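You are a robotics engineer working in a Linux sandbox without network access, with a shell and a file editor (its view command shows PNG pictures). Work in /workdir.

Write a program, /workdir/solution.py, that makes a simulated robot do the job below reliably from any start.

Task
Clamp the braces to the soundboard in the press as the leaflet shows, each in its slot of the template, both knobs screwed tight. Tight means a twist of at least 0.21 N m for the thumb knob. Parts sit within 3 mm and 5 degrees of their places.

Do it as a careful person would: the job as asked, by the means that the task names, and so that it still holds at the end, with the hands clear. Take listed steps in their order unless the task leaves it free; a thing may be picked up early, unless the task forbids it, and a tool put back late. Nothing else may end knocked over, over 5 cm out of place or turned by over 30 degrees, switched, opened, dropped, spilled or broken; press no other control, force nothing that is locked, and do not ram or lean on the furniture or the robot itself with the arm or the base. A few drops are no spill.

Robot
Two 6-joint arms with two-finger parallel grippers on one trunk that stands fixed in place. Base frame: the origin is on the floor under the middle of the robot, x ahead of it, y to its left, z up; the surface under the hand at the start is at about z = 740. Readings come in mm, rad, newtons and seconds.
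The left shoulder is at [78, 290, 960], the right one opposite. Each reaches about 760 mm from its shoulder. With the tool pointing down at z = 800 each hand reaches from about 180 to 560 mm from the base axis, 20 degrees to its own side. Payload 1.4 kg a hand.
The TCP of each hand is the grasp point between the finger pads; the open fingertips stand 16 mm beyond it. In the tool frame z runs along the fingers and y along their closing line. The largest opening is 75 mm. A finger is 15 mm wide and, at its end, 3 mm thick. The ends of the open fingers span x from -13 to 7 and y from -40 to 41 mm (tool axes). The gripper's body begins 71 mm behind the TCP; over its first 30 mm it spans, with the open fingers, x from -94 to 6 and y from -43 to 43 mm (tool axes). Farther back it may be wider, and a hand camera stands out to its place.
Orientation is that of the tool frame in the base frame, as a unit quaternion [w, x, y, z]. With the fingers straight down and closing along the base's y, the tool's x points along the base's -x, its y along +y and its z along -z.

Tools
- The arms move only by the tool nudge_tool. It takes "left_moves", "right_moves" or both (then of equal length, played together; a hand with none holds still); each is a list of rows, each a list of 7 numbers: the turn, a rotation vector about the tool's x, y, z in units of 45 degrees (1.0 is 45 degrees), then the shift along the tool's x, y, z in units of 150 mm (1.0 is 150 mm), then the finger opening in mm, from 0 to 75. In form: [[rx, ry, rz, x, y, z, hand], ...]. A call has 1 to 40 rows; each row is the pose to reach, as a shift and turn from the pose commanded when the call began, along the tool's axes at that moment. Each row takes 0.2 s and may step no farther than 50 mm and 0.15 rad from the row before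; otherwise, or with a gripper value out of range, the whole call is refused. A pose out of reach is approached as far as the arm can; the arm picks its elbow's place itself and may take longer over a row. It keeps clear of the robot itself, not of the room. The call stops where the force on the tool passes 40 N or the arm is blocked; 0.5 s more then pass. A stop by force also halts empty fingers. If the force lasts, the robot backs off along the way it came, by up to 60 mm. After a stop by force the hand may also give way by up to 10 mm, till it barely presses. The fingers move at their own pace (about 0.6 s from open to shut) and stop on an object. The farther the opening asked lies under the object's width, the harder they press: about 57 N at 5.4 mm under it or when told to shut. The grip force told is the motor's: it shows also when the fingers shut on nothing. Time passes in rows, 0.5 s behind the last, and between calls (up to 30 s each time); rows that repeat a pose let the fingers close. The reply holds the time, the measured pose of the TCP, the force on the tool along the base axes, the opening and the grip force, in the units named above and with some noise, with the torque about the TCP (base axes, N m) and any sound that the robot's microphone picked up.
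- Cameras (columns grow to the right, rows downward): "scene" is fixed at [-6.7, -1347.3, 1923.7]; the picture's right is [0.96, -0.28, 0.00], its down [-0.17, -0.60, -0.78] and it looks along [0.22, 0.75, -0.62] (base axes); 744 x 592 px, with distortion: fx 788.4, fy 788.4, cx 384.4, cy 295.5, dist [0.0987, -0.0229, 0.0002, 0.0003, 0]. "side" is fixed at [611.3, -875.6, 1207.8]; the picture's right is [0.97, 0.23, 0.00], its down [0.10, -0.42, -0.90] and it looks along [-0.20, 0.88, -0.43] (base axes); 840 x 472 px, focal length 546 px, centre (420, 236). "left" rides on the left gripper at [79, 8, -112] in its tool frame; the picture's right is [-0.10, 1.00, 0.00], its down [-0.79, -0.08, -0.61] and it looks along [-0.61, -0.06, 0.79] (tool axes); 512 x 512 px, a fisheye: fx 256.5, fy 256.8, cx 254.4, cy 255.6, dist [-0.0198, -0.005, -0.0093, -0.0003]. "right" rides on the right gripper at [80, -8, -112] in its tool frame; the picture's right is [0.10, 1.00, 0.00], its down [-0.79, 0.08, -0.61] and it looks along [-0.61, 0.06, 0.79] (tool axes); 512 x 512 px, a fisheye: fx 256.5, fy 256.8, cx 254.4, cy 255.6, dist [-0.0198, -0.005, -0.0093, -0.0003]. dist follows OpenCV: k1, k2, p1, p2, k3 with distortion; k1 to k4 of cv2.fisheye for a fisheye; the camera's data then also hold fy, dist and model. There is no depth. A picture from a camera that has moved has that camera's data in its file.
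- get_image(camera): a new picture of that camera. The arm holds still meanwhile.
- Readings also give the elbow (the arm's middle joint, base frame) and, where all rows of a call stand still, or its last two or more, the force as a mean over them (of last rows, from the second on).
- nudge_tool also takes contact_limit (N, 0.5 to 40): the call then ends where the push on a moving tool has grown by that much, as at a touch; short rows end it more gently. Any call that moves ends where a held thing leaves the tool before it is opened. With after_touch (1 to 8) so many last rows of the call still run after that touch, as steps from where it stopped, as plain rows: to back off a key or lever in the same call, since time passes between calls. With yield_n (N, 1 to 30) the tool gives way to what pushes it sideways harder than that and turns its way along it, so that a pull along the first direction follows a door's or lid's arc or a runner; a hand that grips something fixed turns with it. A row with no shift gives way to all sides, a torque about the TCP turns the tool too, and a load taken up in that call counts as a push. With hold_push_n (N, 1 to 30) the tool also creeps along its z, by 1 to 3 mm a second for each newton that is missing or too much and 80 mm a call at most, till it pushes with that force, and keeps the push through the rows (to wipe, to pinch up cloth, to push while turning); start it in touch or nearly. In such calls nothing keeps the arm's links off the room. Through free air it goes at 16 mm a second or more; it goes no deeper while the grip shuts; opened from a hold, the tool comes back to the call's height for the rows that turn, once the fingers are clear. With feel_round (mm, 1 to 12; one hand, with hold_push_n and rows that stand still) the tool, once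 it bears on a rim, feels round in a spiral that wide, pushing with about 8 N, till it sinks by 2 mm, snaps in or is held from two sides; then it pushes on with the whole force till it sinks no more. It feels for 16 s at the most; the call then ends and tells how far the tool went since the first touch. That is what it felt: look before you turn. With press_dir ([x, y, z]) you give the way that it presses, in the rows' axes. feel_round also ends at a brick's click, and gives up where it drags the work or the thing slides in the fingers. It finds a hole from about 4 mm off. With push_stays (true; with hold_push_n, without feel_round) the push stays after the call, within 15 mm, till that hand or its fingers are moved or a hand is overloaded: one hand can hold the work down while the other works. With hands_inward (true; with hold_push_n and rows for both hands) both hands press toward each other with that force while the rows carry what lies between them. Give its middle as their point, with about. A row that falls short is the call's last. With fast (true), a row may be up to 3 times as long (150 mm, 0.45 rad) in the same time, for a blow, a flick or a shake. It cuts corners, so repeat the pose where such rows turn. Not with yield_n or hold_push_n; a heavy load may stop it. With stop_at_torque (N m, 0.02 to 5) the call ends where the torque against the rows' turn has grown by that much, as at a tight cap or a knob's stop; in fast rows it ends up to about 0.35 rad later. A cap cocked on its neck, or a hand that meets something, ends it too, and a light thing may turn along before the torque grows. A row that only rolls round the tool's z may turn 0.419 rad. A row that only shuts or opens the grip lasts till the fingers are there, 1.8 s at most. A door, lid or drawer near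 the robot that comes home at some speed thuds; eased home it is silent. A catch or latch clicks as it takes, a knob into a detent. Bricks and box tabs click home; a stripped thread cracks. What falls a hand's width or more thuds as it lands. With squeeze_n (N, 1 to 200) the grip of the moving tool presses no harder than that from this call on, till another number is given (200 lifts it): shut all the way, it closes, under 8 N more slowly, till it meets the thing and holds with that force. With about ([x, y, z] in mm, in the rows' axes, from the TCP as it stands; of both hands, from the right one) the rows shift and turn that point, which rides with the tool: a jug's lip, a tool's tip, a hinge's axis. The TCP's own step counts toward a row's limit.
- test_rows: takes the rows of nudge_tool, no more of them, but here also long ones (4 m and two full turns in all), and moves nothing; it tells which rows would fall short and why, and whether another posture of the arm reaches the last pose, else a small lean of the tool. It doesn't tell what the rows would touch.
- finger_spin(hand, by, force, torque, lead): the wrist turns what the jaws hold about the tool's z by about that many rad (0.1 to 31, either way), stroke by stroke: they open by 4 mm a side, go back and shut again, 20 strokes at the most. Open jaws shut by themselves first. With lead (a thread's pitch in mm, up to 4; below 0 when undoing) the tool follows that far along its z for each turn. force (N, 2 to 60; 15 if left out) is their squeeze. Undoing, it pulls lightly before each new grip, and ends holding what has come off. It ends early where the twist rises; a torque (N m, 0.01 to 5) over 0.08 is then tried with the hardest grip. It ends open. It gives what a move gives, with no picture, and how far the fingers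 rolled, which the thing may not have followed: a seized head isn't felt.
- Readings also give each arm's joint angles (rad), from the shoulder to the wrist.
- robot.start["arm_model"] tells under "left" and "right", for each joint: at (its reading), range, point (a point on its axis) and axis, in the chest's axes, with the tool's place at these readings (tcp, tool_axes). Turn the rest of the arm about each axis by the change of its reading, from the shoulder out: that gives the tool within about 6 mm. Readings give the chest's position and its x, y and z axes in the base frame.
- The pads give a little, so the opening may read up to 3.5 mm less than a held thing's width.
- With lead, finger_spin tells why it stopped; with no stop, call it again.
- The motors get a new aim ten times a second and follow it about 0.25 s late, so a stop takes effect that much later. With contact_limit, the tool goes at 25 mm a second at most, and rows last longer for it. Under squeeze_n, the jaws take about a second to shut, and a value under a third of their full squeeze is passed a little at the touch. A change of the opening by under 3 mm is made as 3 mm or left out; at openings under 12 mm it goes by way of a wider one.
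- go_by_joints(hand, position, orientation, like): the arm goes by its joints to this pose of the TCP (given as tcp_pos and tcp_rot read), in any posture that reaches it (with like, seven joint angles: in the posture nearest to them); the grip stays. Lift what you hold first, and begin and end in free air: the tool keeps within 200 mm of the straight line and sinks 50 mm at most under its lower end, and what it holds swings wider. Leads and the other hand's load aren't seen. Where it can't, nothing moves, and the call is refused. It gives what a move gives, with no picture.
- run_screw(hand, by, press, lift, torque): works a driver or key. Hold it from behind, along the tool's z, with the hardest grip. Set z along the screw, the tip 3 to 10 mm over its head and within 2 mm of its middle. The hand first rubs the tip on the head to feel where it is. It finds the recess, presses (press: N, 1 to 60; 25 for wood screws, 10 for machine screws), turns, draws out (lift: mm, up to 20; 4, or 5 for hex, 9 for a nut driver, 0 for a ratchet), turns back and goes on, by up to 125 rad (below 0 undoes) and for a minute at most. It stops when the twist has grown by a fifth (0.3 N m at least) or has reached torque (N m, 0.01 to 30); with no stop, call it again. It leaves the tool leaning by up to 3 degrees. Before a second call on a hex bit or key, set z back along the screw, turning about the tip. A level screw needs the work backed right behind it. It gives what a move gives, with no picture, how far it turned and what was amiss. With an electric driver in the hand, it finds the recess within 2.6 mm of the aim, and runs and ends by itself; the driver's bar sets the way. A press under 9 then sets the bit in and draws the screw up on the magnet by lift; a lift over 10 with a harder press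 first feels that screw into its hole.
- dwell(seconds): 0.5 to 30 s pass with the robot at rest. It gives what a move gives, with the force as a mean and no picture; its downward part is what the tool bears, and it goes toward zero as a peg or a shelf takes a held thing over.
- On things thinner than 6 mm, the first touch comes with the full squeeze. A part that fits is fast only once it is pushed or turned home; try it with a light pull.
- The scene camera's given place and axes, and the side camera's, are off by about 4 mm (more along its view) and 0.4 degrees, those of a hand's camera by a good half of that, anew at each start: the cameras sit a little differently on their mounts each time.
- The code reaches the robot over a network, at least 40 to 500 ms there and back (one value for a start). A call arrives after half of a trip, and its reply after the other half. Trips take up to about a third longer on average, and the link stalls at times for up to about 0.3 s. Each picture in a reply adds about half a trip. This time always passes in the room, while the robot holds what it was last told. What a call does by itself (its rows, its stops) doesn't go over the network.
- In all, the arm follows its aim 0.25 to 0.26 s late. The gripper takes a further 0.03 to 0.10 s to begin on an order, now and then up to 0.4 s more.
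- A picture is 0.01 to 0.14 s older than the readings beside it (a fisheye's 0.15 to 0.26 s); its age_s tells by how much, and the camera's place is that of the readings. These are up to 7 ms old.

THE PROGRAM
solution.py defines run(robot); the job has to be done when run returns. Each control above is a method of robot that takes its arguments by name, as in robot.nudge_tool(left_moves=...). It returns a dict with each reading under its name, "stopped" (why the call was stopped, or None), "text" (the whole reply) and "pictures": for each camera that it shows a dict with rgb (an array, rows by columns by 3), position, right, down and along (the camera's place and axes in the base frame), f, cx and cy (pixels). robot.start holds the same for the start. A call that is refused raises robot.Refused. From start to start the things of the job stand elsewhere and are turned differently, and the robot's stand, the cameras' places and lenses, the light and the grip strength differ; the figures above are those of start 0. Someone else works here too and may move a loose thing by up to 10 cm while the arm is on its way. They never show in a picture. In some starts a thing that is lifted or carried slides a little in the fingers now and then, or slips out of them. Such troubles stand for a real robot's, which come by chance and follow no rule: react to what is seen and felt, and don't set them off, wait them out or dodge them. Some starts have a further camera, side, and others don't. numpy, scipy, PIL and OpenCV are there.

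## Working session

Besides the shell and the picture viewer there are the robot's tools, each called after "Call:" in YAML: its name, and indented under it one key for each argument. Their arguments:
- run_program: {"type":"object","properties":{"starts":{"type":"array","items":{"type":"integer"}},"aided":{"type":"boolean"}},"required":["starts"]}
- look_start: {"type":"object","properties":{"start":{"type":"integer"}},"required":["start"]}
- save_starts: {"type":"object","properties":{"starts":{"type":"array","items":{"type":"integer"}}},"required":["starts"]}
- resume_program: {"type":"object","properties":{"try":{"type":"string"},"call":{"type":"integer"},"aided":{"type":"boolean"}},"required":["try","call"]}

Start 0 reads:
t: 0.0
left_tcp_pos: [300.1, 144.3, 961.8]
left_tcp_rot: [-0.003, 0.004, 1.0, -0.005]
left_force: [-0.6, -0.3, -0.2]
left_ft_torque: [0.03, 0.0, -0.04]
left_width: 74.9
left_gripper_force: 0.0
left_joint angles: [0.496, 0.201, 0.0, 1.677, 1.264, 1.56, 0.49]
left_elbow: [124.0, 265.1, 1218.8]
right_tcp_pos: [275.8, -442.4, 959.9]
right_tcp_rot: [-0.009, 0.006, 1.0, 0.002]
right_force: [-0.8, -0.2, 0.5]
right_ft_torque: [-0.01, 0.01, 0.0]
right_width: 74.9
right_gripper_force: 0.1
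right_joint angles: [-0.501, 0.112, 0.0, 1.791, 1.257, 1.576, -0.489]
right_elbow: [103.0, -324.1, 1222.0]
chest position: [-0.1, 0.1, 960.1]
chest axes: [[1.0, 0.0, 0.0], [0.0, 1.0, 0.0], [0.0, 0.0, 1.0]]
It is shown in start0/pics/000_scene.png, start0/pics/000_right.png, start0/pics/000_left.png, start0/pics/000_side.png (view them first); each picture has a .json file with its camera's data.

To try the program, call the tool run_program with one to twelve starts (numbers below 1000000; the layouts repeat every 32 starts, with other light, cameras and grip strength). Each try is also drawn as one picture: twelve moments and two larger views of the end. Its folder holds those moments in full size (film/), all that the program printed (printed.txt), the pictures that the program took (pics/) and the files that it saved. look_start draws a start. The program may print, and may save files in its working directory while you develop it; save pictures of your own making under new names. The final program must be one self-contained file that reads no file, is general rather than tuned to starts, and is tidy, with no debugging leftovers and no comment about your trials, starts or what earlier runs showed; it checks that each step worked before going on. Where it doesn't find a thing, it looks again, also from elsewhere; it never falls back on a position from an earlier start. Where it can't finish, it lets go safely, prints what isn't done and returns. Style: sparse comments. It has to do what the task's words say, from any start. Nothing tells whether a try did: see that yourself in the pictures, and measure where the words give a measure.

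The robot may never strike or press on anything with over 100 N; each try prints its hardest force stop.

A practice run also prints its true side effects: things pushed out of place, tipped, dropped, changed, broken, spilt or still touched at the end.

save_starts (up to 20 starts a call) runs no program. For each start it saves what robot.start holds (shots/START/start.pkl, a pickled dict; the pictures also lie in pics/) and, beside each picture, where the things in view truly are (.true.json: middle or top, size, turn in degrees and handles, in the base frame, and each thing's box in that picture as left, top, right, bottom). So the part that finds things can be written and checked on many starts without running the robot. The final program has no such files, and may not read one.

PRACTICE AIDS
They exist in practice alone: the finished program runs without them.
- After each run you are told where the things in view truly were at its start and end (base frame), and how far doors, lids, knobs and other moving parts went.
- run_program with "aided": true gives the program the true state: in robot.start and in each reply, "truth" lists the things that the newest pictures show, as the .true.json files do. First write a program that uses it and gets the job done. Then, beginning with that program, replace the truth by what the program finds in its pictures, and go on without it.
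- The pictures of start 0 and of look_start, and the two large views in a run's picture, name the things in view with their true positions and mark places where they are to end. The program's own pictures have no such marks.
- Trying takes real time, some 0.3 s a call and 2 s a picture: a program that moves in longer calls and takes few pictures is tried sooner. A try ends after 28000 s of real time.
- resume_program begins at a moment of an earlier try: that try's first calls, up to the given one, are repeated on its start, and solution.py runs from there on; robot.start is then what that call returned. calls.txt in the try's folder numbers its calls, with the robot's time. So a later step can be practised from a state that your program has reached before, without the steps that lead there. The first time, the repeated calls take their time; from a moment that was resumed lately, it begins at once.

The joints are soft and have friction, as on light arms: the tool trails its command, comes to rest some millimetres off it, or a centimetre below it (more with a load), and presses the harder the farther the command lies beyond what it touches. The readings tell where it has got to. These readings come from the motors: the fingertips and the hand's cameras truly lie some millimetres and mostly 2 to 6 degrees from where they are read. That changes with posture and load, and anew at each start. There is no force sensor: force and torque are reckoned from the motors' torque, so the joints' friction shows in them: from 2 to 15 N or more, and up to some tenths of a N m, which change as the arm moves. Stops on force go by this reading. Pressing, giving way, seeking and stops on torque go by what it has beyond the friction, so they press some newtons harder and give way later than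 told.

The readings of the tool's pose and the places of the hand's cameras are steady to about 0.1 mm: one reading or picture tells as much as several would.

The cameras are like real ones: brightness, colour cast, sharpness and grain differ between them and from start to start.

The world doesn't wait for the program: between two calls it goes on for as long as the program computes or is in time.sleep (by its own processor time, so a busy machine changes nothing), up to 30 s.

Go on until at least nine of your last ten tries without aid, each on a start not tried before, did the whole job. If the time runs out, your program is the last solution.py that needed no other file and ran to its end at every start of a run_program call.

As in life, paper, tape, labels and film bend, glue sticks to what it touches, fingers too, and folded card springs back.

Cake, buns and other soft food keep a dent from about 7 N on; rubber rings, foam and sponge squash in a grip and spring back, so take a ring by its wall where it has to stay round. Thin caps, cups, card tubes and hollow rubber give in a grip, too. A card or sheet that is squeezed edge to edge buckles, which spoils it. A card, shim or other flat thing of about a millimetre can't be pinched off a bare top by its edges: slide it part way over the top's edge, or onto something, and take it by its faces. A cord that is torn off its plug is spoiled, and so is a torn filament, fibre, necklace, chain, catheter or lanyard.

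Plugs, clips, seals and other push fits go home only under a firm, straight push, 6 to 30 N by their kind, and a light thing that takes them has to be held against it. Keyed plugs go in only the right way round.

```bash
cd /workdir; ls -laR . | head -50; cat start0/pics/*.json; nproc; free -g; python3 -V
```

```text
.:
total 16
drwxr-xr-x  4 agent agent 4096 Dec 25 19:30 .
drwxr-xr-x 22 root  root  4096 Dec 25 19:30 ..
drwxr-xr-x  2 agent agent 4096 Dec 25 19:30 pics
drwxr-xr-x  3 agent agent 4096 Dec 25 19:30 start0

./pics:
total 8
drwxr-xr-x 2 agent agent 4096 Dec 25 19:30 .
drwxr-xr-x 4 agent agent 4096 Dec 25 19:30 ..

./start0:
total 12
drwxr-xr-x 3 agent agent 4096 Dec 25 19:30 .
drwxr-xr-x 4 agent agent 4096 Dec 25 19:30 ..
drwxr-xr-x 2 agent agent 4096 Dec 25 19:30 pics

./start0/pics:
total 1788
drwxr-xr-x 2 agent agent   4096 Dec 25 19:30 .
drwxr-xr-x 3 agent agent   4096 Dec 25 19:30 ..
-rw-r--r-- 1 agent agent    276 Jan  1  1970 000_left.json
-rw-r--r-- 1 agent agent 386150 Jan  1  1970 000_left.png
-rw-r--r-- 1 agent agent    275 Jan  1  1970 000_right.json
-rw-r--r-- 1 agent agent 305234 Jan  1  1970 000_right.png
-rw-r--r-- 1 agent agent    274 Jan  1  1970 000_scene.json
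-rw-r--r-- 1 agent agent 553542 Jan  1  1970 000_scene.png
-rw-r--r-- 1 agent agent    195 Jan  1  1970 000_side.json
-rw-r--r-- 1 agent agent 552519 Jan  1  1970 000_side.png
{"position": [221.7, 153.1, 1074.3], "right": [0.1034, 0.9946, -0.0111], "down": [0.7893, -0.0752, 0.6093], "along": [0.6051, -0.0716, -0.7928], "f": 256.5, "cx": 254.4, "cy": 255.6, "fy": 256.8, "dist": [-0.0198, -0.005, -0.0093, -0.0003], "model": "fisheye", "age_s": 0.177}{"position": [197.9, -449.7, 1073.2], "right": [-0.0861, 0.9963, 0.0046], "down": [0.7971, 0.0661, 0.6002], "along": [0.5977, 0.0553, -0.7998], "f": 256.5, "cx": 254.4, "cy": 255.6, "fy": 256.8, "dist": [-0.0198, -0.005, -0.0093, -0.0003], "model": "fisheye", "age_s": 0.225}{"position": [-6.7, -1347.3, 1923.7], "right": [0.9597, -0.281, 0.0], "down": [-0.1745, -0.5959, -0.7839], "along": [0.2203, 0.7523, -0.6209], "f": 788.4, "cx": 384.4, "cy": 295.5, "fy": 788.4, "dist": [0.0987, -0.0229, 0.0002, 0.0003, 0], "model": "radial", "age_s": 0.034}{"position": [611.3, -875.6, 1207.8], "right": [0.9743, 0.2252, 0.0], "down": [0.096, -0.4154, -0.9046], "along": [-0.2037, 0.8813, -0.4263], "f": 545.7, "cx": 420.0, "cy": 236.0, "age_s": 0.019}2
               total        used        free      shared  buff/cache   available
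Mem:               3           0           3           0           0           3
Swap:              0           0           0
Python 3.13.15
```

View /workdir/start0/pics/000_scene.png

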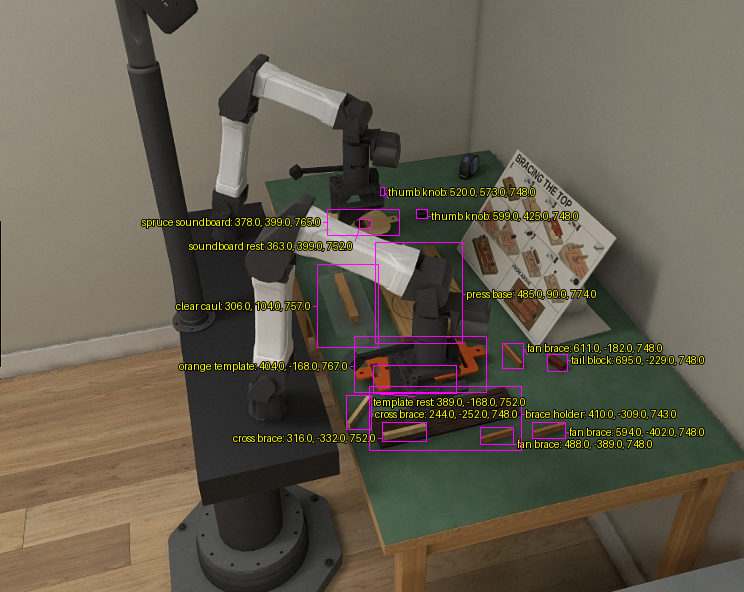

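View /workdir/start0/pics/000_right.png

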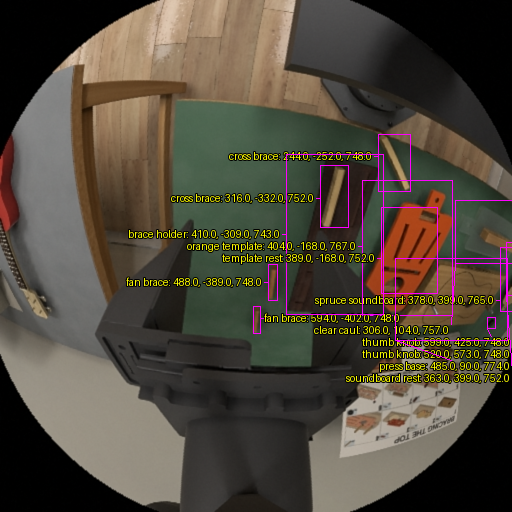

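View /workdir/start0/pics/000_left.png

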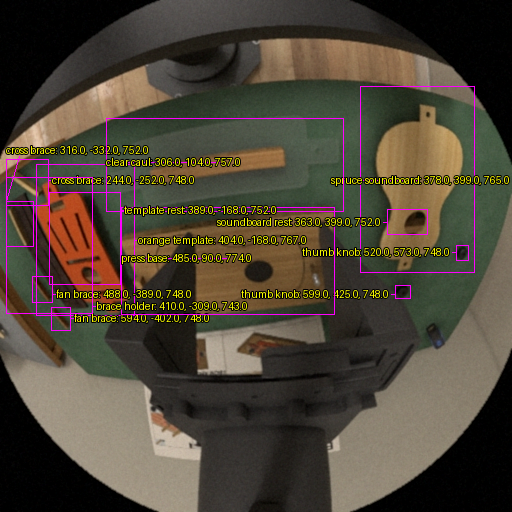

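View /workdir/start0/pics/000_side.png

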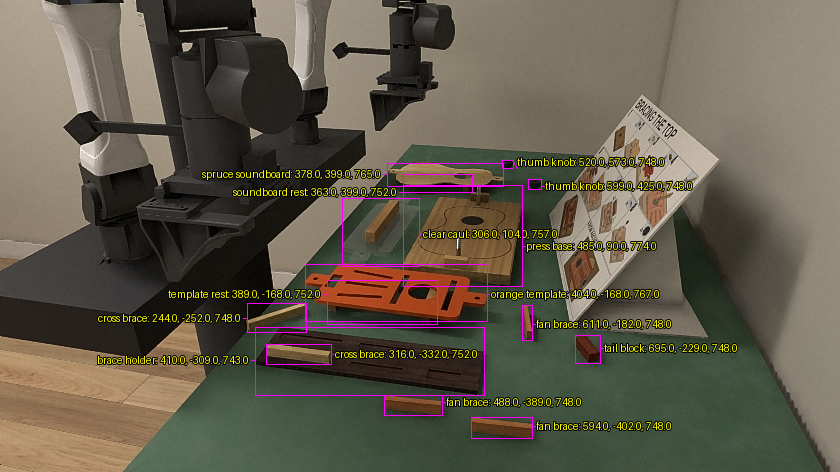

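Call:
save_starts:
  starts: [0,1,2,3,4,5,6,7,8,9,10,11,12,13,14,15]

```text
shots/0: start.pkl, pics/000_scene.true.json, pics/000_right.true.json, pics/000_left.true.json, pics/000_side.true.json
shots/1: start.pkl, pics/000_scene.true.json, pics/000_right.true.json, pics/000_left.true.json, pics/000_side.true.json
shots/2: start.pkl, pics/000_scene.true.json, pics/000_right.true.json, pics/000_left.true.json, pics/000_side.true.json
shots/3: start.pkl, pics/000_scene.true.json, pics/000_right.true.json, pics/000_left.true.json, pics/000_side.true.json
shots/4: start.pkl, pics/000_scene.true.json, pics/000_right.true.json, pics/000_left.true.json, pics/000_side.true.json
shots/5: start.pkl, pics/000_scene.true.json, pics/000_right.true.json, pics/000_left.true.json, pics/000_side.true.json
shots/6: start.pkl, pics/000_scene.true.json, pics/000_right.true.json, pics/000_left.true.json, pics/000_side.true.json
shots/7: start.pkl, pics/000_scene.true.json, pics/000_right.true.json, pics/000_left.true.json, pics/000_side.true.json
shots/8: start.pkl, pics/000_scene.true.json, pics/000_right.true.json, pics/000_left.true.json, pics/000_side.true.json
shots/9: start.pkl, pics/000_scene.true.json, pics/000_right.true.json, pics/000_left.true.json, pics/000_side.true.json
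shots/10: start.pkl, pics/000_scene.true.json, pics/000_right.true.json, pics/000_left.true.json, pics/000_side.true.json
shots/11: start.pkl, pics/000_scene.true.json, pics/000_right.true.json, pics/000_left.true.json, pics/000_side.true.json
shots/12: start.pkl, pics/000_scene.true.json, pics/000_right.true.json, pics/000_left.true.json, pics/000_side.true.json
shots/13: start.pkl, pics/000_scene.true.json, pics/000_right.true.json, pics/000_left.true.json, pics/000_side.true.json
shots/14: start.pkl, pics/000_scene.true.json, pics/000_right.true.json, pics/000_left.true.json, pics/000_side.true.json
shots/15: start.pkl, pics/000_scene.true.json, pics/000_right.true.json, pics/000_left.true.json, pics/000_side.true.json
```

Call:
save_starts:
  starts: [16,17,18,19,20,21,22,23,24,25,26,27,28,29,30,31]

```text
shots/16: start.pkl, pics/000_scene.true.json, pics/000_right.true.json, pics/000_left.true.json, pics/000_side.true.json
shots/17: start.pkl, pics/000_scene.true.json, pics/000_right.true.json, pics/000_left.true.json, pics/000_side.true.json
shots/18: start.pkl, pics/000_scene.true.json, pics/000_right.true.json, pics/000_left.true.json, pics/000_side.true.json
shots/19: start.pkl, pics/000_scene.true.json, pics/000_right.true.json, pics/000_left.true.json, pics/000_side.true.json
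shots/20: start.pkl, pics/000_scene.true.json, pics/000_right.true.json, pics/000_left.true.json, pics/000_side.true.json
shots/21: start.pkl, pics/000_scene.true.json, pics/000_right.true.json, pics/000_left.true.json, pics/000_side.true.json
shots/22: start.pkl, pics/000_scene.true.json, pics/000_right.true.json, pics/000_left.true.json, pics/000_side.true.json
shots/23: start.pkl, pics/000_scene.true.json, pics/000_right.true.json, pics/000_left.true.json, pics/000_side.true.json
shots/24: start.pkl, pics/000_scene.true.json, pics/000_right.true.json, pics/000_left.true.json, pics/000_side.true.json
shots/25: start.pkl, pics/000_scene.true.json, pics/000_right.true.json, pics/000_left.true.json, pics/000_side.true.json
shots/26: start.pkl, pics/000_scene.true.json, pics/000_right.true.json, pics/000_left.true.json, pics/000_side.true.json
shots/27: start.pkl, pics/000_scene.true.json, pics/000_right.true.json, pics/000_left.true.json, pics/000_side.true.json
shots/28: start.pkl, pics/000_scene.true.json, pics/000_right.true.json, pics/000_left.true.json, pics/000_side.true.json
shots/29: start.pkl, pics/000_scene.true.json, pics/000_right.true.json, pics/000_left.true.json, pics/000_side.true.json
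shots/30: start.pkl, pics/000_scene.true.json, pics/000_right.true.json, pics/000_left.true.json, pics/000_side.true.json
shots/31: start.pkl, pics/000_scene.true.json, pics/000_right.true.json, pics/000_left.true.json, pics/000_side.true.json
```

```bash
cd /workdir; ls -R shots/0; cat shots/0/pics/000_scene.true.json; python3 -c "
import pickle
d=pickle.load(open('shots/0/start.pkl','rb'))
for k,v in d.items():
    if k=='pictures':
        for c,p in v.items(): print(c,{a:(b if a!='rgb' else b.shape) for a,b in p.items()})
    else: print(k,v)
"; pip list 2>/dev/null; which gcc g++ cc
```

```text
shots/0:
pics
start.pkl

shots/0/pics:
000_left.json
000_left.png
000_left.true.json
000_right.json
000_right.png
000_right.true.json
000_scene.json
000_scene.png
000_scene.true.json
000_side.json
000_side.png
000_side.true.json
{"time_s": 0.0, "things": [{"name": "spruce soundboard", "centre": [378.0, 399.0, 765.0], "size": [288.0, 170.0, 2.0], "yaw": 180.0, "tilt": 0, "foot_top_z": [764.0, 766.0], "box": [327, 209, 399, 235]}, {"name": "orange template", "centre": [404.0, -168.0, 767.0], "size": [288.0, 119.0, 7.0], "yaw": 180.0, "tilt": 0, "foot_top_z": [764.0, 771.0], "box": [354, 336, 486, 392]}, {"name": "cross brace", "centre": [244.0, -252.0, 748.0], "size": [88.0, 9.0, 16.0], "yaw": 46.0, "tilt": 0, "foot_top_z": [740.0, 756.0], "box": [346, 395, 371, 429]}, {"name": "cross brace", "centre": [316.0, -332.0, 752.0], "size": [88.0, 9.0, 16.0], "yaw": 2.0, "tilt": 0, "foot_top_z": [744.0, 760.0], "box": [382, 422, 426, 441]}, {"name": "tail block", "centre": [695.0, -229.0, 748.0], "size": [40.0, 16.0, 16.0], "yaw": -65.0, "tilt": 0, "foot_top_z": [740.0, 756.0], "box": [547, 354, 567, 371]}, {"name": "fan brace", "centre": [594.0, -402.0, 748.0], "size": [68.0, 7.0,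 16.0], "yaw": -176.0, "tilt": 0, "foot_top_z": [740.0, 756.0], "box": [532, 422, 565, 438]}, {"name": "fan brace", "centre": [488.0, -389.0, 748.0], "size": [68.0, 7.0, 16.0], "yaw": -176.0, "tilt": 0, "foot_top_z": [740.0, 756.0], "box": [480, 427, 513, 444]}, {"name": "fan brace", "centre": [611.0, -182.0, 748.0], "size": [68.0, 7.0, 16.0], "yaw": 98.0, "tilt": 0, "foot_top_z": [740.0, 756.0], "box": [502, 343, 523, 368]}, {"name": "clear caul", "centre": [306.0, 104.0, 757.0], "size": [320.0, 100.0, 34.0], "yaw": -91.0, "tilt": 0, "foot_top_z": [740.0, 774.0], "box": [317, 264, 378, 347]}, {"name": "thumb knob", "centre": [599.0, 425.0, 748.0], "size": [31.0, 31.0, 17.0], "yaw": -78.0, "tilt": 0, "foot_top_z": [740.0, 757.0], "box": [416, 209, 427, 218]}, {"name": "thumb knob", "centre": [520.0, 573.0, 748.0], "size": [31.0, 31.0, 17.0], "yaw": 87.0, "tilt": 0, "foot_top_z": [740.0, 757.0], "box": [380, 187, 384, 195]}, {"name": "press base", "centre": [485.0, 90.0, 774.0], "size": [328.0, 184.0, 69.0], "yaw": -90.0, "tilt": 0, "foot_top_z": [740.0, 809.0], "box": [375, 242, 462, 343]}, {"name": "brace holder", "centre": [410.0, -309.0, 743.0], "size": [80.0, 298.0, 7.0], "yaw": -88.0, "tilt": 0, "foot_top_z": [740.0, 747.0], "box": [369, 386, 521, 450]}, {"name": "soundboard rest", "centre": [363.0, 399.0, 752.0], "size": [80.0, 164.0, 24.0], "yaw": -90.0, "tilt": 0, "foot_top_z": [740.0, 764.0], "box": [359, 219, 371, 228]}, {"name": "template rest", "centre": [389.0, -168.0, 752.0], "size": [80.0, 164.0, 24.0], "yaw": -90.0, "tilt": 0, "foot_top_z": [740.0, 764.0], "box": [373, 365, 456, 393]}]}stopped None
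text t: 0.0
left_tcp_pos: [300.1, 144.3, 961.8]
left_tcp_rot: [-0.003, 0.004, 1.0, -0.005]
left_force: [-0.6, -0.3, -0.2]
left_ft_torque: [0.03, 0.0, -0.04]
left_width: 74.9
left_gripper_force: 0.0
left_joint angles: [0.496, 0.201, 0.0, 1.677, 1.264, 1.56, 0.49]
left_elbow: [124.0, 265.1, 1218.8]
right_tcp_pos: [275.8, -442.4, 959.9]
right_tcp_rot: [-0.009, 0.006, 1.0, 0.002]
right_force: [-0.8, -0.2, 0.5]
right_ft_torque: [-0.01, 0.01, 0.0]
right_width: 74.9
right_gripper_force: 0.1
right_joint angles: [-0.501, 0.112, 0.0, 1.791, 1.257, 1.576, -0.489]
right_elbow: [103.0, -324.1, 1222.0]
chest position: [-0.1, 0.1, 960.1]
chest axes: [[1.0, 0.0, 0.0], [0.0, 1.0, 0.0], [0.0, 0.0, 1.0]]
t 0.0
left_tcp_pos [300.1, 144.3, 961.8]
left_tcp_rot [-0.003, 0.004, 1.0, -0.005]
left_force [-0.6, -0.3, -0.2]
left_ft_torque [0.03, 0.0, -0.04]
left_width 74.9
left_gripper_force 0.0
left_joint angles [0.496, 0.201, 0.0, 1.677, 1.264, 1.56, 0.49]
left_elbow [124.0, 265.1, 1218.8]
right_tcp_pos [275.8, -442.4, 959.9]
right_tcp_rot [-0.009, 0.006, 1.0, 0.002]
right_force [-0.8, -0.2, 0.5]
right_ft_torque [-0.01, 0.01, 0.0]
right_width 74.9
right_gripper_force 0.1
right_joint angles [-0.501, 0.112, 0.0, 1.791, 1.257, 1.576, -0.489]
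right_elbow [103.0, -324.1, 1222.0]
chest position [-0.1, 0.1, 960.1]
chest axes [[1.0, 0.0, 0.0], [0.0, 1.0, 0.0], [0.0, 0.0, 1.0]]
scene {'position': array([   -6.7, -1347.3,  1923.7]), 'right': array([ 0.9597, -0.281 ,  0.    ]), 'down': array([-0.1745, -0.5959, -0.7839]), 'along': array([ 0.2203,  0.7523, -0.6209]), 'f': 788.4, 'cx': 384.4, 'cy': 295.5, 'fy': 788.4, 'dist': array([ 0.0987, -0.0229,  0.0002,  0.0003,  0.    ]), 'model': 'radial', 'age_s': 0.034, 'rgb': (592, 744, 3)}
right {'position': array([ 197.9, -449.7, 1073.2]), 'right': array([-0.0861,  0.9963,  0.0046]), 'down': array([0.7971, 0.0661, 0.6002]), 'along': array([ 0.5977,  0.0553, -0.7998]), 'f': 256.5, 'cx': 254.4, 'cy': 255.6, 'fy': 256.8, 'dist': array([-0.0198, -0.005 , -0.0093, -0.0003]), 'model': 'fisheye', 'age_s': 0.225, 'rgb': (512, 512, 3)}
left {'position': array([ 221.7,  153.1, 1074.3]), 'right': array([ 0.1034,  0.9946, -0.0111]), 'down': array([ 0.7893, -0.0752,  0.6093]), 'along': array([ 0.6051, -0.0716, -0.7928]), 'f': 256.5, 'cx': 254.4, 'cy': 255.6, 'fy': 256.8, 'dist': array([-0.0198, -0.005 , -0.0093, -0.0003]), 'model': 'fisheye', 'age_s': 0.177, 'rgb': (512, 512, 3)}
side {'position': array([ 611.3, -875.6, 1207.8]), 'right': array([0.9743, 0.2252, 0.    ]), 'down': array([ 0.096 , -0.4154, -0.9046]), 'along': array([-0.2037,  0.8813, -0.4263]), 'f': 545.7, 'cx': 420.0, 'cy': 236.0, 'age_s': 0.019, 'rgb': (472, 840, 3)}
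arm_model {'left': {'at': [0.49637, 0.20001, 0.0, 1.67761, 1.26432, 1.55945, 0.49009], 'range': [[-2.58309, 3.01942], [-1.53589, 2.05949], [0.0, 0.0], [0.03491, 3.05433], [-1.53589, 1.53589], [0.03491, 3.10669], [-2.05949, 2.05949]], 'point': [[60.0, 300.0, -40.9], [77.6, 290.5, 0.0], [77.6, 290.5, 0.0], [123.7, 265.5, 258.7], [345.0, 145.6, 241.9], [379.7, 126.8, 167.9], [344.8, 145.3, 132.6]], 'axis': [[0.0, 0.0, -1.0], [0.4763, 0.8793, 0.0], [0.0, 0.0, 0.0], [0.4763, 0.8793, 0.0], [0.4763, 0.8793, 0.0], [0.8793, -0.4763, -0.0004], [0.0057, 0.0097, 0.9999]], 'slides': [False, False, False, False, False, False, False], 'tcp': [300.0, 144.3, 1.9], 'tool_axes': [[-1.0, 0.0064, 0.0057], [0.0063, 0.9999, -0.0098], [-0.0057, -0.0097, -0.9999]]}, 'right': {'at': [-0.50039, 0.11118, 0.0, 1.79088, 1.25629, 1.57533, -0.48887], 'range': [[-2.58309, 3.01942], [-1.53589, 2.05949], [0.0, 0.0], [0.03491, 3.05433], [-1.53589, 1.53589], [0.03491, 3.10669], [-2.05949, 2.05949]], 'point': [[60.0, -300.0, -40.9], [77.6, -309.6, 0.0], [77.6, -309.6, 0.0], [103.2, -323.6, 262.4], [323.7, -444.1, 239.5], [357.2, -462.5, 164.8], [322.0, -443.4, 130.2]], 'axis': [[0.0, 0.0, 1.0], [0.4797, 0.8774, 0.0], [0.0, 0.0, 0.0], [0.4797, 0.8774, 0.0], [0.4797, 0.8774, 0.0], [-0.8773, 0.4797, 0.0166], [-0.0167, 0.004, -0.9999]], 'slides': [False, False, False, False, False, False, False], 'tcp': [275.8, -442.4, -0.1], 'tool_axes': [[-0.9998, 0.0114, 0.0167], [0.0114, 0.9999, 0.0038], [-0.0167, 0.004, -0.9999]]}}which: no gcc in (/usr/local/sbin:/usr/local/bin:/usr/sbin:/usr/bin:/sbin:/bin)
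which: no g++ in (/usr/local/sbin:/usr/local/bin:/usr/sbin:/usr/bin:/sbin:/bin)
which: no cc in (/usr/local/sbin:/usr/local/bin:/usr/sbin:/usr/bin:/sbin:/bin)
```

```bash
cd /workdir; python3 -c "
import numpy, scipy, cv2, PIL; print(numpy.__version__, scipy.__version__, cv2.__version__, PIL.__version__)
try:
    import matplotlib; print('mpl')
except Exception as e: print(e)
"
cat > summ.py <<'E'
import json,pickle,glob,numpy as np
for s in range(32):
    th={}
    L=[]
    for c in ['scene','left','right','side']:
        try: t=json.load(open(f'shots/{s}/pics/000_{c}.true.json'))['things']
        except: continue
        for x in t:
            k=(x['name'],tuple(x['centre']))
            if k not in th: th[k]=x
    d=pickle.load(open(f'shots/{s}/start.pkl','rb'))
    print(s,list(d['pictures']),d['left_tcp_pos'],d['right_tcp_pos'],d['chest position'])
    print('   ',' | '.join(f"{x['name'].split()[0][:5]}{x['name'].split()[-1][:4]} {int(x['centre'][0])},{int(x['centre'][1])},{int(x['centre'][2])} y{int(x['yaw'])}" + (f" t{x['tilt']}" if x['tilt'] else '') for k,x in sorted(th.items())))
E
python3 summ.py
```

```text
2.3.5 1.16.1 4.12.0 12.3.0
No module named 'matplotlib'
0 ['scene', 'right', 'left', 'side'] [300.1, 144.3, 961.8] [275.8, -442.4, 959.9] [-0.1, 0.1, 960.1]
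    bracehold 410,-309,743 y-88 | clearcaul 306,104,757 y-91 | crossbrac 244,-252,748 y46 | crossbrac 316,-332,752 y2 | fanbrac 488,-389,748 y-176 | fanbrac 594,-402,748 y-176 | fanbrac 611,-182,748 y98 | orangtemp 404,-168,767 y180 | pressbase 485,90,774 y-90 | soundrest 363,399,752 y-90 | sprucsoun 378,399,765 y180 | tailbloc 695,-229,748 y-65 | templrest 389,-168,752 y-90 | thumbknob 520,573,748 y87 | thumbknob 599,425,748 y-78
1 ['scene', 'right', 'left', 'side'] [323.5, 85.8, 962.6] [244.6, -480.3, 1018.4] [-0.0, -0.2, 959.9]
    bracehold 504,-402,743 y-90 | clearcaul 383,2,757 y-92 | crossbrac 666,-322,748 y162 | crossbrac 693,-232,748 y14 | fanbrac 365,-494,748 y140 | fanbrac 462,-472,748 y-175 | fanbrac 742,-472,748 y-179 | orangtemp 511,-255,767 y179 | pressbase 585,-10,774 y-90 | soundrest 468,267,752 y-90 | sprucsoun 483,267,765 y-180 | tailbloc 331,-348,748 y-105 | templrest 496,-255,752 y-91 | thumbknob 381,441,748 y-111 | thumbknob 558,395,748 y-44
2 ['scene', 'right', 'left', 'side'] [318.1, 92.5, 963.4] [245.8, -479.8, 997.5] [-0.1, 0.1, 959.7]
    bracehold 404,-352,743 y-90 | clearcaul 319,37,757 y-87 | crossbrac 237,-64,748 y93 | crossbrac 622,-290,748 y20 | fanbrac 422,-455,748 y-165 | fanbrac 483,-299,748 y-177 | fanbrac 498,-524,748 y-139 | leaflleaf 736,-19,873 y-99 | orangtemp 410,-219,767 y180 | pressbase 485,40,774 y-90 | soundrest 328,319,752 y-92 | sprucsoun 343,318,765 y178 | tailbloc 284,-465,748 y162 | templrest 395,-218,752 y-90 | thumbknob 471,542,748 y97 | thumbknob 578,394,748 y-170
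3 ['scene', 'right', 'left', 'side'] [272.1, -7.3, 965.2] [330.3, -395.2, 961.8] [-0.2, 0.2, 960.0]
    bracehold 454,-502,743 y-90 | clearcaul 352,-107,757 y-89 | crossbrac 307,-350,748 y102 | crossbrac 393,-644,748 y-123 | fanbrac 520,-441,748 y-7 | fanbrac 605,-583,748 y-141 | fanbrac 679,-385,748 y24 | orangtemp 460,-369,767 y180 | pressbase 535,-110,774 y-90 | soundrest 533,188,752 y-86 | sprucsoun 548,189,765 y-176 | tailbloc 275,-480,748 y-100 | templrest 445,-368,752 y-90 | thumbknob 315,230,748 y57 | thumbknob 352,366,748 y32
4 ['scene', 'right', 'left', 'side'] [274.8, 446.2, 1015.3] [251.5, -479.9, 987.2] [0.1, -0.1, 959.9]
    bracehold 504,-352,743 y-90 | clearcaul 390,33,757 y-86 | crossbrac 398,-472,748 y100 | crossbrac 472,-457,748 y-96 | fanbrac 544,-301,748 y-5 | fanbrac 550,-456,748 y-107 | fanbrac 683,-476,748 y21 | orangtemp 510,-219,767 y180 | soundrest 552,319,752 y-86 | sprucsoun 567,320,765 y-176 | tailbloc 751,-240,748 y97 | templrest 495,-218,752 y-90 | thumbknob 402,511,748 y130 | thumbknob 529,460,748 y-121
5 ['scene', 'right', 'left', 'side'] [309.3, 119.5, 962.2] [246.4, -480.6, 959.5] [0.1, -0.1, 960.0]
    bracehold 454,-352,743 y-90 | clearcaul 358,38,757 y-94 | crossbrac 420,-296,748 y6 | crossbrac 557,-489,748 y-129 | fanbrac 392,-448,748 y170 | fanbrac 549,-413,743 y14 t90 | fanbrac 650,-159,748 y-88 | orangtemp 464,-202,767 y-180 | pressbase 535,40,774 y-90 | soundrest 525,373,752 y-91 | sprucsoun 540,373,765 y179 | tailbloc 712,-337,748 y11 | templrest 449,-201,752 y-90 | thumbknob 317,381,748 y-120 | thumbknob 345,264,748 y141
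6 ['scene', 'right', 'left', 'side'] [308.6, 125.6, 990.5] [282.9, -175.1, 1026.8] [0.1, -0.0, 960.0]
    bracehold 454,-352,743 y-90 | clearcaul 364,50,757 y-89 | crossbrac 273,-393,748 y-93 | crossbrac 493,-447,748 y-123 | fanbrac 321,-272,748 y43 | fanbrac 410,-444,748 y131 | fanbrac 654,-187,748 y86 | orangtemp 458,-205,767 y-180 | pressbase 535,40,774 y-90 | soundrest 423,358,752 y-86 | sprucsoun 438,359,765 y-176 | tailbloc 659,-368,748 y-90 | templrest 443,-205,752 y-90 | thumbknob 380,250,748 y3 | thumbknob 578,403,748 y66
7 ['scene', 'right', 'left', 'side'] [300.4, 392.2, 960.5] [203.7, -519.6, 988.5] [0.0, 0.0, 960.1]
    bracehold 404,-452,743 y-90 | clearcaul 311,-80,757 y-93 | crossbrac 286,-556,748 y74 | crossbrac 422,-544,748 y22 | fanbrac 221,-357,748 y-80 | fanbrac 361,-399,748 y1 | fanbrac 661,-408,748 y12 | orangtemp 401,-320,767 y180 | soundrest 395,215,752 y-90 | sprucsoun 410,215,765 y180 | tailbloc 611,-569,748 y1 | templrest 386,-319,752 y-90 | thumbknob 427,336,748 y78 | thumbknob 436,466,748 y-67
8 ['scene', 'right', 'left', 'side'] [276.1, 442.7, 957.0] [245.7, -482.0, 1011.8] [0.1, 0.1, 960.1]
    bracehold 504,-402,743 y-90 | clearcaul 387,-3,757 y-91 | crossbrac 335,-238,748 y92 | crossbrac 438,-491,748 y-173 | fanbrac 387,-458,748 y-177 | fanbrac 719,-224,748 y-127 | fanbrac 738,-417,748 y-175 | orangtemp 503,-283,767 y179 | soundrest 488,285,752 y-89 | sprucsoun 503,285,765 y-179 | tailbloc 654,-333,748 y14 | templrest 488,-282,752 y-91 | thumbknob 420,440,748 y54 | thumbknob 725,181,748 y-42
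9 ['scene', 'right', 'left', 'side'] [284.5, 425.0, 960.0] [283.7, -564.3, 964.6] [-0.0, 0.0, 959.8]
    bracehold 454,-352,743 y-90 | clearcaul 343,25,757 y-88 | crossbrac 308,-213,748 y-40 | crossbrac 509,-295,748 y-167 | fanbrac 623,-160,748 y-37 | fanbrac 645,-456,748 y174 | fanbrac 662,-342,748 y-114 | orangtemp 460,-219,767 y180 | soundrest 463,331,752 y-94 | sprucsoun 478,330,765 y176 | tailbloc 418,-481,748 y-163 | templrest 445,-218,752 y-90 | thumbknob 293,242,748 y99 | thumbknob 517,487,748 y131
10 ['scene', 'right', 'left', 'side'] [307.0, 126.1, 962.4] [262.7, -457.5, 1006.4] [-0.1, 0.1, 960.0]
    bracehold 404,-302,743 y-90 | clearcaul 311,97,757 y-89 | crossbrac 272,-201,748 y-97 | crossbrac 309,-428,748 y-77 | fanbrac 398,-400,748 y-17 | fanbrac 534,-443,748 y-98 | fanbrac 591,-396,748 y113 | orangtemp 444,-159,767 y-179 | pressbase 485,90,774 y-90 | soundrest 347,375,752 y-89 | sprucsoun 362,376,765 y-179 | tailbloc 632,-276,748 y113 | templrest 429,-159,752 y-89 | thumbknob 442,620,748 y-137 | thumbknob 541,569,748 y-124
11 ['scene', 'right', 'left', 'side'] [302.2, 141.5, 994.2] [261.0, -465.7, 1007.2] [0.1, -0.0, 960.0]
    bracehold 563,-350,743 y-89 | clearcaul 443,46,757 y-92 | crossbrac 402,-205,748 y-82 | crossbrac 574,-437,748 y99 | fanbrac 438,-439,748 y13 | fanbrac 753,-274,748 y-50 | fanbrac 758,-458,748 y149 | orangtemp 558,-205,767 y178 | pressbase 635,40,774 y-90 | soundrest 566,318,752 y-91 | sprucsoun 581,317,765 y179 | tailbloc 533,-274,748 y-18 | thumbknob 389,315,748 y-47 | thumbknob 416,467,748 y-170
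12 ['scene', 'right', 'left', 'side'] [299.9, 394.4, 957.2] [328.6, -329.0, 962.2] [-0.1, 0.0, 959.8]
    bracehold 404,-452,743 y-90 | clearcaul 314,-55,757 y-93 | crossbrac 287,-243,748 y-5 | crossbrac 707,-438,748 y103 | fanbrac 261,-361,748 y-104 | fanbrac 416,-530,748 y152 | fanbrac 561,-409,748 y-24 | orangtemp 410,-319,767 y180 | pressbase 485,-60,774 y-90 | soundrest 380,212,752 y-91 | sprucsoun 395,212,765 y179 | tailbloc 509,-562,748 y-68 | templrest 395,-318,752 y-90 | thumbknob 477,412,748 y31 | thumbknob 543,199,748 y21
13 ['scene', 'right', 'left', 'side'] [287.8, 425.1, 961.6] [234.1, -499.5, 961.3] [-0.2, -0.0, 959.8]
    bracehold 504,-402,743 y-90 | clearcaul 389,-31,757 y-90 | crossbrac 481,-533,748 y-37 | crossbrac 652,-300,748 y81 | fanbrac 517,-423,752 y0 | fanbrac 712,-261,748 y-42 | fanbrac 715,-429,748 y-100 | orangtemp 510,-269,767 y180 | soundrest 490,265,752 y-88 | sprucsoun 505,266,765 y-178 | tailbloc 355,-488,748 y-89 | templrest 495,-268,752 y-90 | thumbknob 534,376,748 y45 | thumbknob 651,396,748 y118
14 ['scene', 'right', 'left', 'side'] [320.2, 100.1, 962.1] [349.4, -180.3, 962.1] [-0.1, -0.0, 960.1]
    bracehold 454,-352,743 y-90 | clearcaul 326,41,757 y-90 | crossbrac 293,-211,748 y-73 | crossbrac 294,-466,748 y90 | fanbrac 391,-441,748 y-177 | fanbrac 479,-548,748 y-60 | fanbrac 699,-333,748 y-162 | orangtemp 467,-208,767 y177 | pressbase 535,40,774 y-90 | soundrest 423,316,752 y-88 | sprucsoun 438,317,765 y-178 | tailbloc 646,-404,748 y-39 | templrest 452,-206,752 y-93 | thumbknob 553,434,748 y-162 | thumbknob 618,501,748 y32
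15 ['scene', 'right', 'left', 'side'] [267.4, 55.2, 963.3] [232.8, -495.3, 960.6] [-0.0, 0.0, 960.0]
    bracehold 404,-402,743 y-90 | clearcaul 312,-23,757 y-89 | crossbrac 265,-499,748 y-48 | crossbrac 379,-508,748 y105 | fanbrac 443,-509,748 y-40 | fanbrac 499,-316,748 y-40 | fanbrac 585,-460,748 y-109 | orangtemp 335,-294,767 y-166 | pressbase 485,-10,774 y-90 | soundrest 391,269,752 y-89 | sprucsoun 406,269,765 y-179 | tailbloc 618,-201,748 y-107 | templrest 320,-297,752 y-76 | thumbknob 401,438,748 y38 | thumbknob 507,391,748 y86
16 ['scene', 'right', 'left', 'side'] [281.2, 429.5, 957.4] [237.5, -491.8, 960.0] [0.2, -0.2, 959.8]
    bracehold 454,-402,743 y-90 | clearcaul 337,-6,757 y-91 | crossbrac 459,-562,748 y20 | crossbrac 515,-216,748 y179 | fanbrac 368,-482,748 y51 | fanbrac 456,-495,748 y-173 | fanbrac 749,-224,748 y61 | orangtemp 440,-278,767 y177 | soundrest 507,283,752 y-96 | sprucsoun 522,282,765 y174 | tailbloc 646,-497,748 y115 | templrest 425,-277,752 y-93 | thumbknob 384,475,748 y61 | thumbknob 542,431,748 y0
17 ['scene', 'right', 'left', 'side'] [310.1, 116.6, 962.2] [240.4, -490.1, 959.7] [-0.1, 0.2, 960.0]
    bracehold 502,-405,743 y-93 | clearcaul 401,-16,757 y-93 | crossbrac 410,-379,752 y-3 | crossbrac 533,-202,748 y-10 | fanbrac 426,-538,748 y-53 | fanbrac 653,-524,748 y11 | fanbrac 734,-400,748 y70 | orangtemp 517,-271,767 y176 | pressbase 585,-10,774 y-90 | soundrest 470,302,752 y-97 | sprucsoun 485,300,765 y173 | tailbloc 342,-301,748 y-84 | templrest 502,-270,752 y-94 | thumbknob 513,489,748 y3 | thumbknob 676,473,748 y-9
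18 ['scene', 'right', 'left', 'side'] [305.8, 128.7, 962.3] [252.7, -476.7, 1002.8] [0.3, 0.1, 960.1]
    bracehold 504,-352,743 y-90 | clearcaul 402,48,757 y-82 | crossbrac 401,-431,748 y0 | crossbrac 557,-440,748 y28 | fanbrac 361,-234,748 y97 | fanbrac 498,-279,748 y-13 | fanbrac 517,-373,752 y0 | orangtemp 542,-211,767 y178 | pressbase 585,40,774 y-90 | soundrest 596,343,752 y-93 | sprucsoun 611,343,765 y177 | tailbloc 614,-293,748 y-8 | thumbknob 379,432,748 y-65 | thumbknob 503,510,748 y-157
19 ['scene', 'right', 'left', 'side'] [269.8, 41.0, 963.9] [304.6, -250.4, 1017.3] [-0.0, 0.2, 960.1]
    bracehold 454,-452,743 y-90 | clearcaul 341,-57,757 y-92 | crossbrac 332,-526,748 y-155 | crossbrac 414,-568,748 y97 | fanbrac 499,-582,748 y-86 | fanbrac 578,-555,748 y-46 | fanbrac 612,-375,748 y169 | orangtemp 449,-311,767 y179 | pressbase 535,-60,774 y-90 | soundrest 403,219,752 y-91 | sprucsoun 418,219,765 y179 | tailbloc 593,-280,748 y-98 | templrest 434,-311,752 y-91 | thumbknob 356,142,748 y128 | thumbknob 410,408,748 y-104
20 ['scene', 'right', 'left', 'side'] [270.0, 36.9, 964.3] [359.6, -316.6, 961.9] [-0.0, -0.1, 959.8]
    bracehold 404,-402,743 y-90 | clearcaul 292,-16,757 y79 | crossbrac 282,-259,748 y150 | crossbrac 286,-502,748 y-54 | fanbrac 479,-555,748 y-165 | fanbrac 500,-462,743 y-14 t90 | fanbrac 663,-307,748 y32 | orangtemp 514,-258,767 y180 | pressbase 485,-10,774 y-90 | soundrest 420,295,752 y-79 | sprucsoun 435,298,765 y-169 | tailbloc 591,-454,748 y-71 | templrest 499,-257,752 y-90 | thumbknob 273,298,748 y-49 | thumbknob 576,228,748 y136
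21 ['scene', 'right', 'left', 'side'] [286.7, 421.2, 956.9] [334.0, -264.7, 961.7] [0.1, 0.1, 960.0]
    bracehold 432,-431,743 y-90 | clearcaul 293,-13,757 y-92 | crossbrac 304,-543,748 y-62 | crossbrac 338,-410,752 y0 | fanbrac 245,-291,748 y-51 | fanbrac 406,-365,748 y171 | fanbrac 590,-246,748 y-17 | orangtemp 410,-269,767 y180 | pressbase 485,-10,774 y-90 | soundrest 398,305,752 y-90 | sprucsoun 413,305,765 y-180 | tailbloc 369,-515,748 y-11 | templrest 395,-268,752 y-90 | thumbknob 451,442,748 y15 | thumbknob 550,221,748 y-140
22 ['scene', 'right', 'left', 'side'] [313.2, 110.5, 963.4] [252.8, -477.8, 985.8] [-0.0, 0.0, 960.1]
    bracehold 454,-352,743 y-90 | clearcaul 367,46,757 y-88 | crossbrac 310,-481,748 y-128 | crossbrac 360,-331,752 y0 | fanbrac 478,-298,748 y-170 | fanbrac 483,-463,748 y29 | fanbrac 705,-389,748 y52 | orangtemp 469,-213,767 y180 | pressbase 535,40,774 y-90 | soundrest 454,362,752 y-87 | sprucsoun 469,363,765 y-177 | tailbloc 286,-163,748 y-173 | templrest 454,-213,752 y-90 | thumbknob 391,519,748 y-140 | thumbknob 701,283,748 y-120
23 ['scene', 'right', 'left', 'side'] [310.0, 117.2, 962.6] [288.4, -166.9, 1023.7] [-0.0, 0.1, 960.0]
    bracehold 404,-352,743 y-90 | clearcaul 313,28,757 y-89 | crossbrac 504,-458,748 y-83 | crossbrac 588,-469,748 y40 | fanbrac 352,-459,748 y-107 | fanbrac 417,-331,752 y0 | fanbrac 575,-331,748 y119 | orangtemp 419,-212,767 y-179 | pressbase 485,40,774 y-90 | soundrest 365,309,752 y-92 | sprucsoun 380,308,765 y178 | tailbloc 350,-301,748 y6 | templrest 404,-212,752 y-89 | thumbknob 335,475,748 y36 | thumbknob 440,480,748 y124
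24 ['scene', 'right', 'left', 'side'] [271.4, 27.3, 996.9] [306.6, -247.5, 1003.5] [-0.0, 0.1, 960.2]
    bracehold 454,-452,743 y-90 | clearcaul 363,-71,757 y-93 | crossbrac 323,-564,748 y-77 | crossbrac 391,-580,748 y-98 | fanbrac 425,-506,748 y-13 | fanbrac 532,-254,748 y4 | fanbrac 602,-517,743 y160 t90 | orangtemp 450,-332,767 y-172 | pressbase 535,-60,774 y-90 | soundrest 447,229,752 y-97 | sprucsoun 462,227,765 y173 | tailbloc 527,-567,748 y69 | templrest 435,-334,752 y-82 | thumbknob 353,389,748 y43 | thumbknob 605,424,748 y150
25 ['scene', 'right', 'left', 'side'] [265.8, 60.7, 963.3] [299.2, -256.8, 997.7] [-0.1, 0.0, 960.2]
    bracehold 454,-502,743 y-90 | clearcaul 374,-119,757 y-91 | crossbrac 307,-328,748 y149 | crossbrac 668,-577,748 y80 | fanbrac 388,-450,748 y11 | fanbrac 425,-644,748 y49 | fanbrac 637,-337,748 y77 | orangtemp 460,-369,767 y180 | pressbase 535,-110,774 y-90 | soundrest 386,193,752 y-100 | sprucsoun 401,191,765 y170 | tailbloc 474,-575,748 y136 | templrest 445,-368,752 y-90 | thumbknob 284,-118,748 y97 | thumbknob 574,346,748 y-125
26 ['scene', 'right', 'left', 'side'] [267.4, -40.2, 964.9] [337.5, -389.7, 962.5] [0.1, 0.0, 960.0]
    bracehold 404,-502,743 y-90 | clearcaul 283,-126,757 y-89 | crossbrac 290,-454,748 y179 | crossbrac 420,-610,748 y163 | fanbrac 344,-603,748 y82 | fanbrac 639,-536,748 y-29 | fanbrac 667,-442,748 y-149 | orangtemp 410,-369,767 y180 | pressbase 485,-110,774 y-90 | soundrest 347,171,752 y-95 | sprucsoun 362,170,765 y175 | tailbloc 254,-603,748 y48 | templrest 395,-368,752 y-90 | thumbknob 402,324,748 y-150 | thumbknob 414,264,748 y-117
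27 ['scene', 'right', 'left', 'side'] [255.3, 92.0, 997.6] [356.1, -251.8, 962.5] [0.3, -0.0, 959.9]
    bracehold 404,-352,743 y-90 | clearcaul 300,27,757 y-93 | crossbrac 364,-512,748 y-161 | crossbrac 476,-303,748 y-2 | fanbrac 286,-175,748 y33 | fanbrac 310,-267,748 y95 | fanbrac 464,-440,748 y-144 | orangtemp 437,-217,767 y179 | pressbase 485,40,774 y-90 | soundrest 404,333,752 y-88 | sprucsoun 419,333,765 y-178 | tailbloc 676,-286,748 y167 | templrest 422,-216,752 y-91 | thumbknob 439,486,748 y-94 | thumbknob 511,444,748 y-76
28 ['scene', 'right', 'left', 'side'] [269.2, 42.5, 964.2] [207.5, -522.1, 959.9] [0.0, -0.1, 960.2]
    bracehold 404,-452,743 y-90 | clearcaul 317,-80,757 y-91 | crossbrac 227,-542,748 y-100 | crossbrac 334,-587,748 y111 | fanbrac 438,-390,748 y178 | fanbrac 471,-579,748 y-19 | fanbrac 589,-532,748 y71 | orangtemp 410,-319,767 y180 | pressbase 485,-60,774 y-90 | soundrest 417,232,752 y-92 | sprucsoun 432,231,765 y178 | tailbloc 542,-355,748 y-150 | templrest 395,-318,752 y-90 | thumbknob 310,381,748 y-27 | thumbknob 487,408,748 y-46
29 ['scene', 'right', 'left', 'side'] [303.1, 138.9, 1003.0] [275.2, -450.6, 959.7] [0.2, -0.1, 959.9]
    bracehold 430,-295,743 y-94 | clearcaul 352,99,757 y-93 | crossbrac 663,-366,748 y-118 | crossbrac 674,-265,748 y130 | fanbrac 295,-123,748 y26 | fanbrac 443,-385,748 y141 | fanbrac 445,-275,752 y-4 | orangtemp 458,-165,767 y179 | pressbase 535,90,774 y-90 | soundrest 387,379,752 y-93 | sprucsoun 402,378,765 y177 | tailbloc 531,-323,752 y-4 | templrest 443,-164,752 y-91 | thumbknob 389,464,748 y145 | thumbknob 422,576,748 y-137
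30 ['scene', 'right', 'left', 'side'] [267.5, 53.3, 984.7] [233.7, -495.0, 960.1] [-0.0, -0.2, 959.9]
    bracehold 454,-402,743 y-90 | clearcaul 335,-12,757 y-91 | crossbrac 547,-535,748 y30 | crossbrac 746,-471,748 y154 | fanbrac 297,-518,748 y82 | fanbrac 442,-529,748 y73 | fanbrac 686,-346,748 y123 | orangtemp 477,-272,767 y-177 | pressbase 535,-10,774 y-90 | soundrest 399,292,752 y-92 | sprucsoun 414,291,765 y178 | tailbloc 287,-292,748 y-31 | templrest 462,-273,752 y-87 | thumbknob 463,508,748 y45 | thumbknob 620,190,748 y-5
31 ['scene', 'right', 'left', 'side'] [322.6, 228.4, 983.2] [279.7, -441.2, 981.4] [-0.0, -0.2, 959.9]
    bracehold 454,-302,743 y-90 | clearcaul 349,81,757 y-89 | crossbrac 306,-228,748 y-14 | crossbrac 694,-206,748 y-40 | fanbrac 281,-161,748 y-79 | fanbrac 343,-408,748 y68 | fanbrac 484,-411,748 y-28 | orangtemp 460,-169,767 y180 | pressbase 535,90,774 y-90 | soundrest 418,385,752 y-98 | sprucsoun 432,383,765 y172 | tailbloc 649,-371,748 y106 | templrest 445,-168,752 y-90 | thumbknob 438,565,748 y73 | thumbknob 670,312,748 y-128
```

```bash
cd /workdir; cat > lib.py <<'E'
import numpy as np, cv2, pickle, json
from PIL import Image
def up(path,out,box=None,k=3):
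    im=Image.open(path).convert('RGB')
    if box: im=im.crop(box)
    im=im.resize((int(im.width*k),int(im.height*k)),Image.LANCZOS); im.save(out)
E
python3 -c "
from lib import *
up('shots/0/pics/000_scene.png','v1.png',(290,130,640,470),4)
up('shots/0/pics/000_left.png','v2.png',None,2.5)
up('shots/0/pics/000_side.png','v3.png',(230,80,730,460),3)
"
```

```text
(no output)
```

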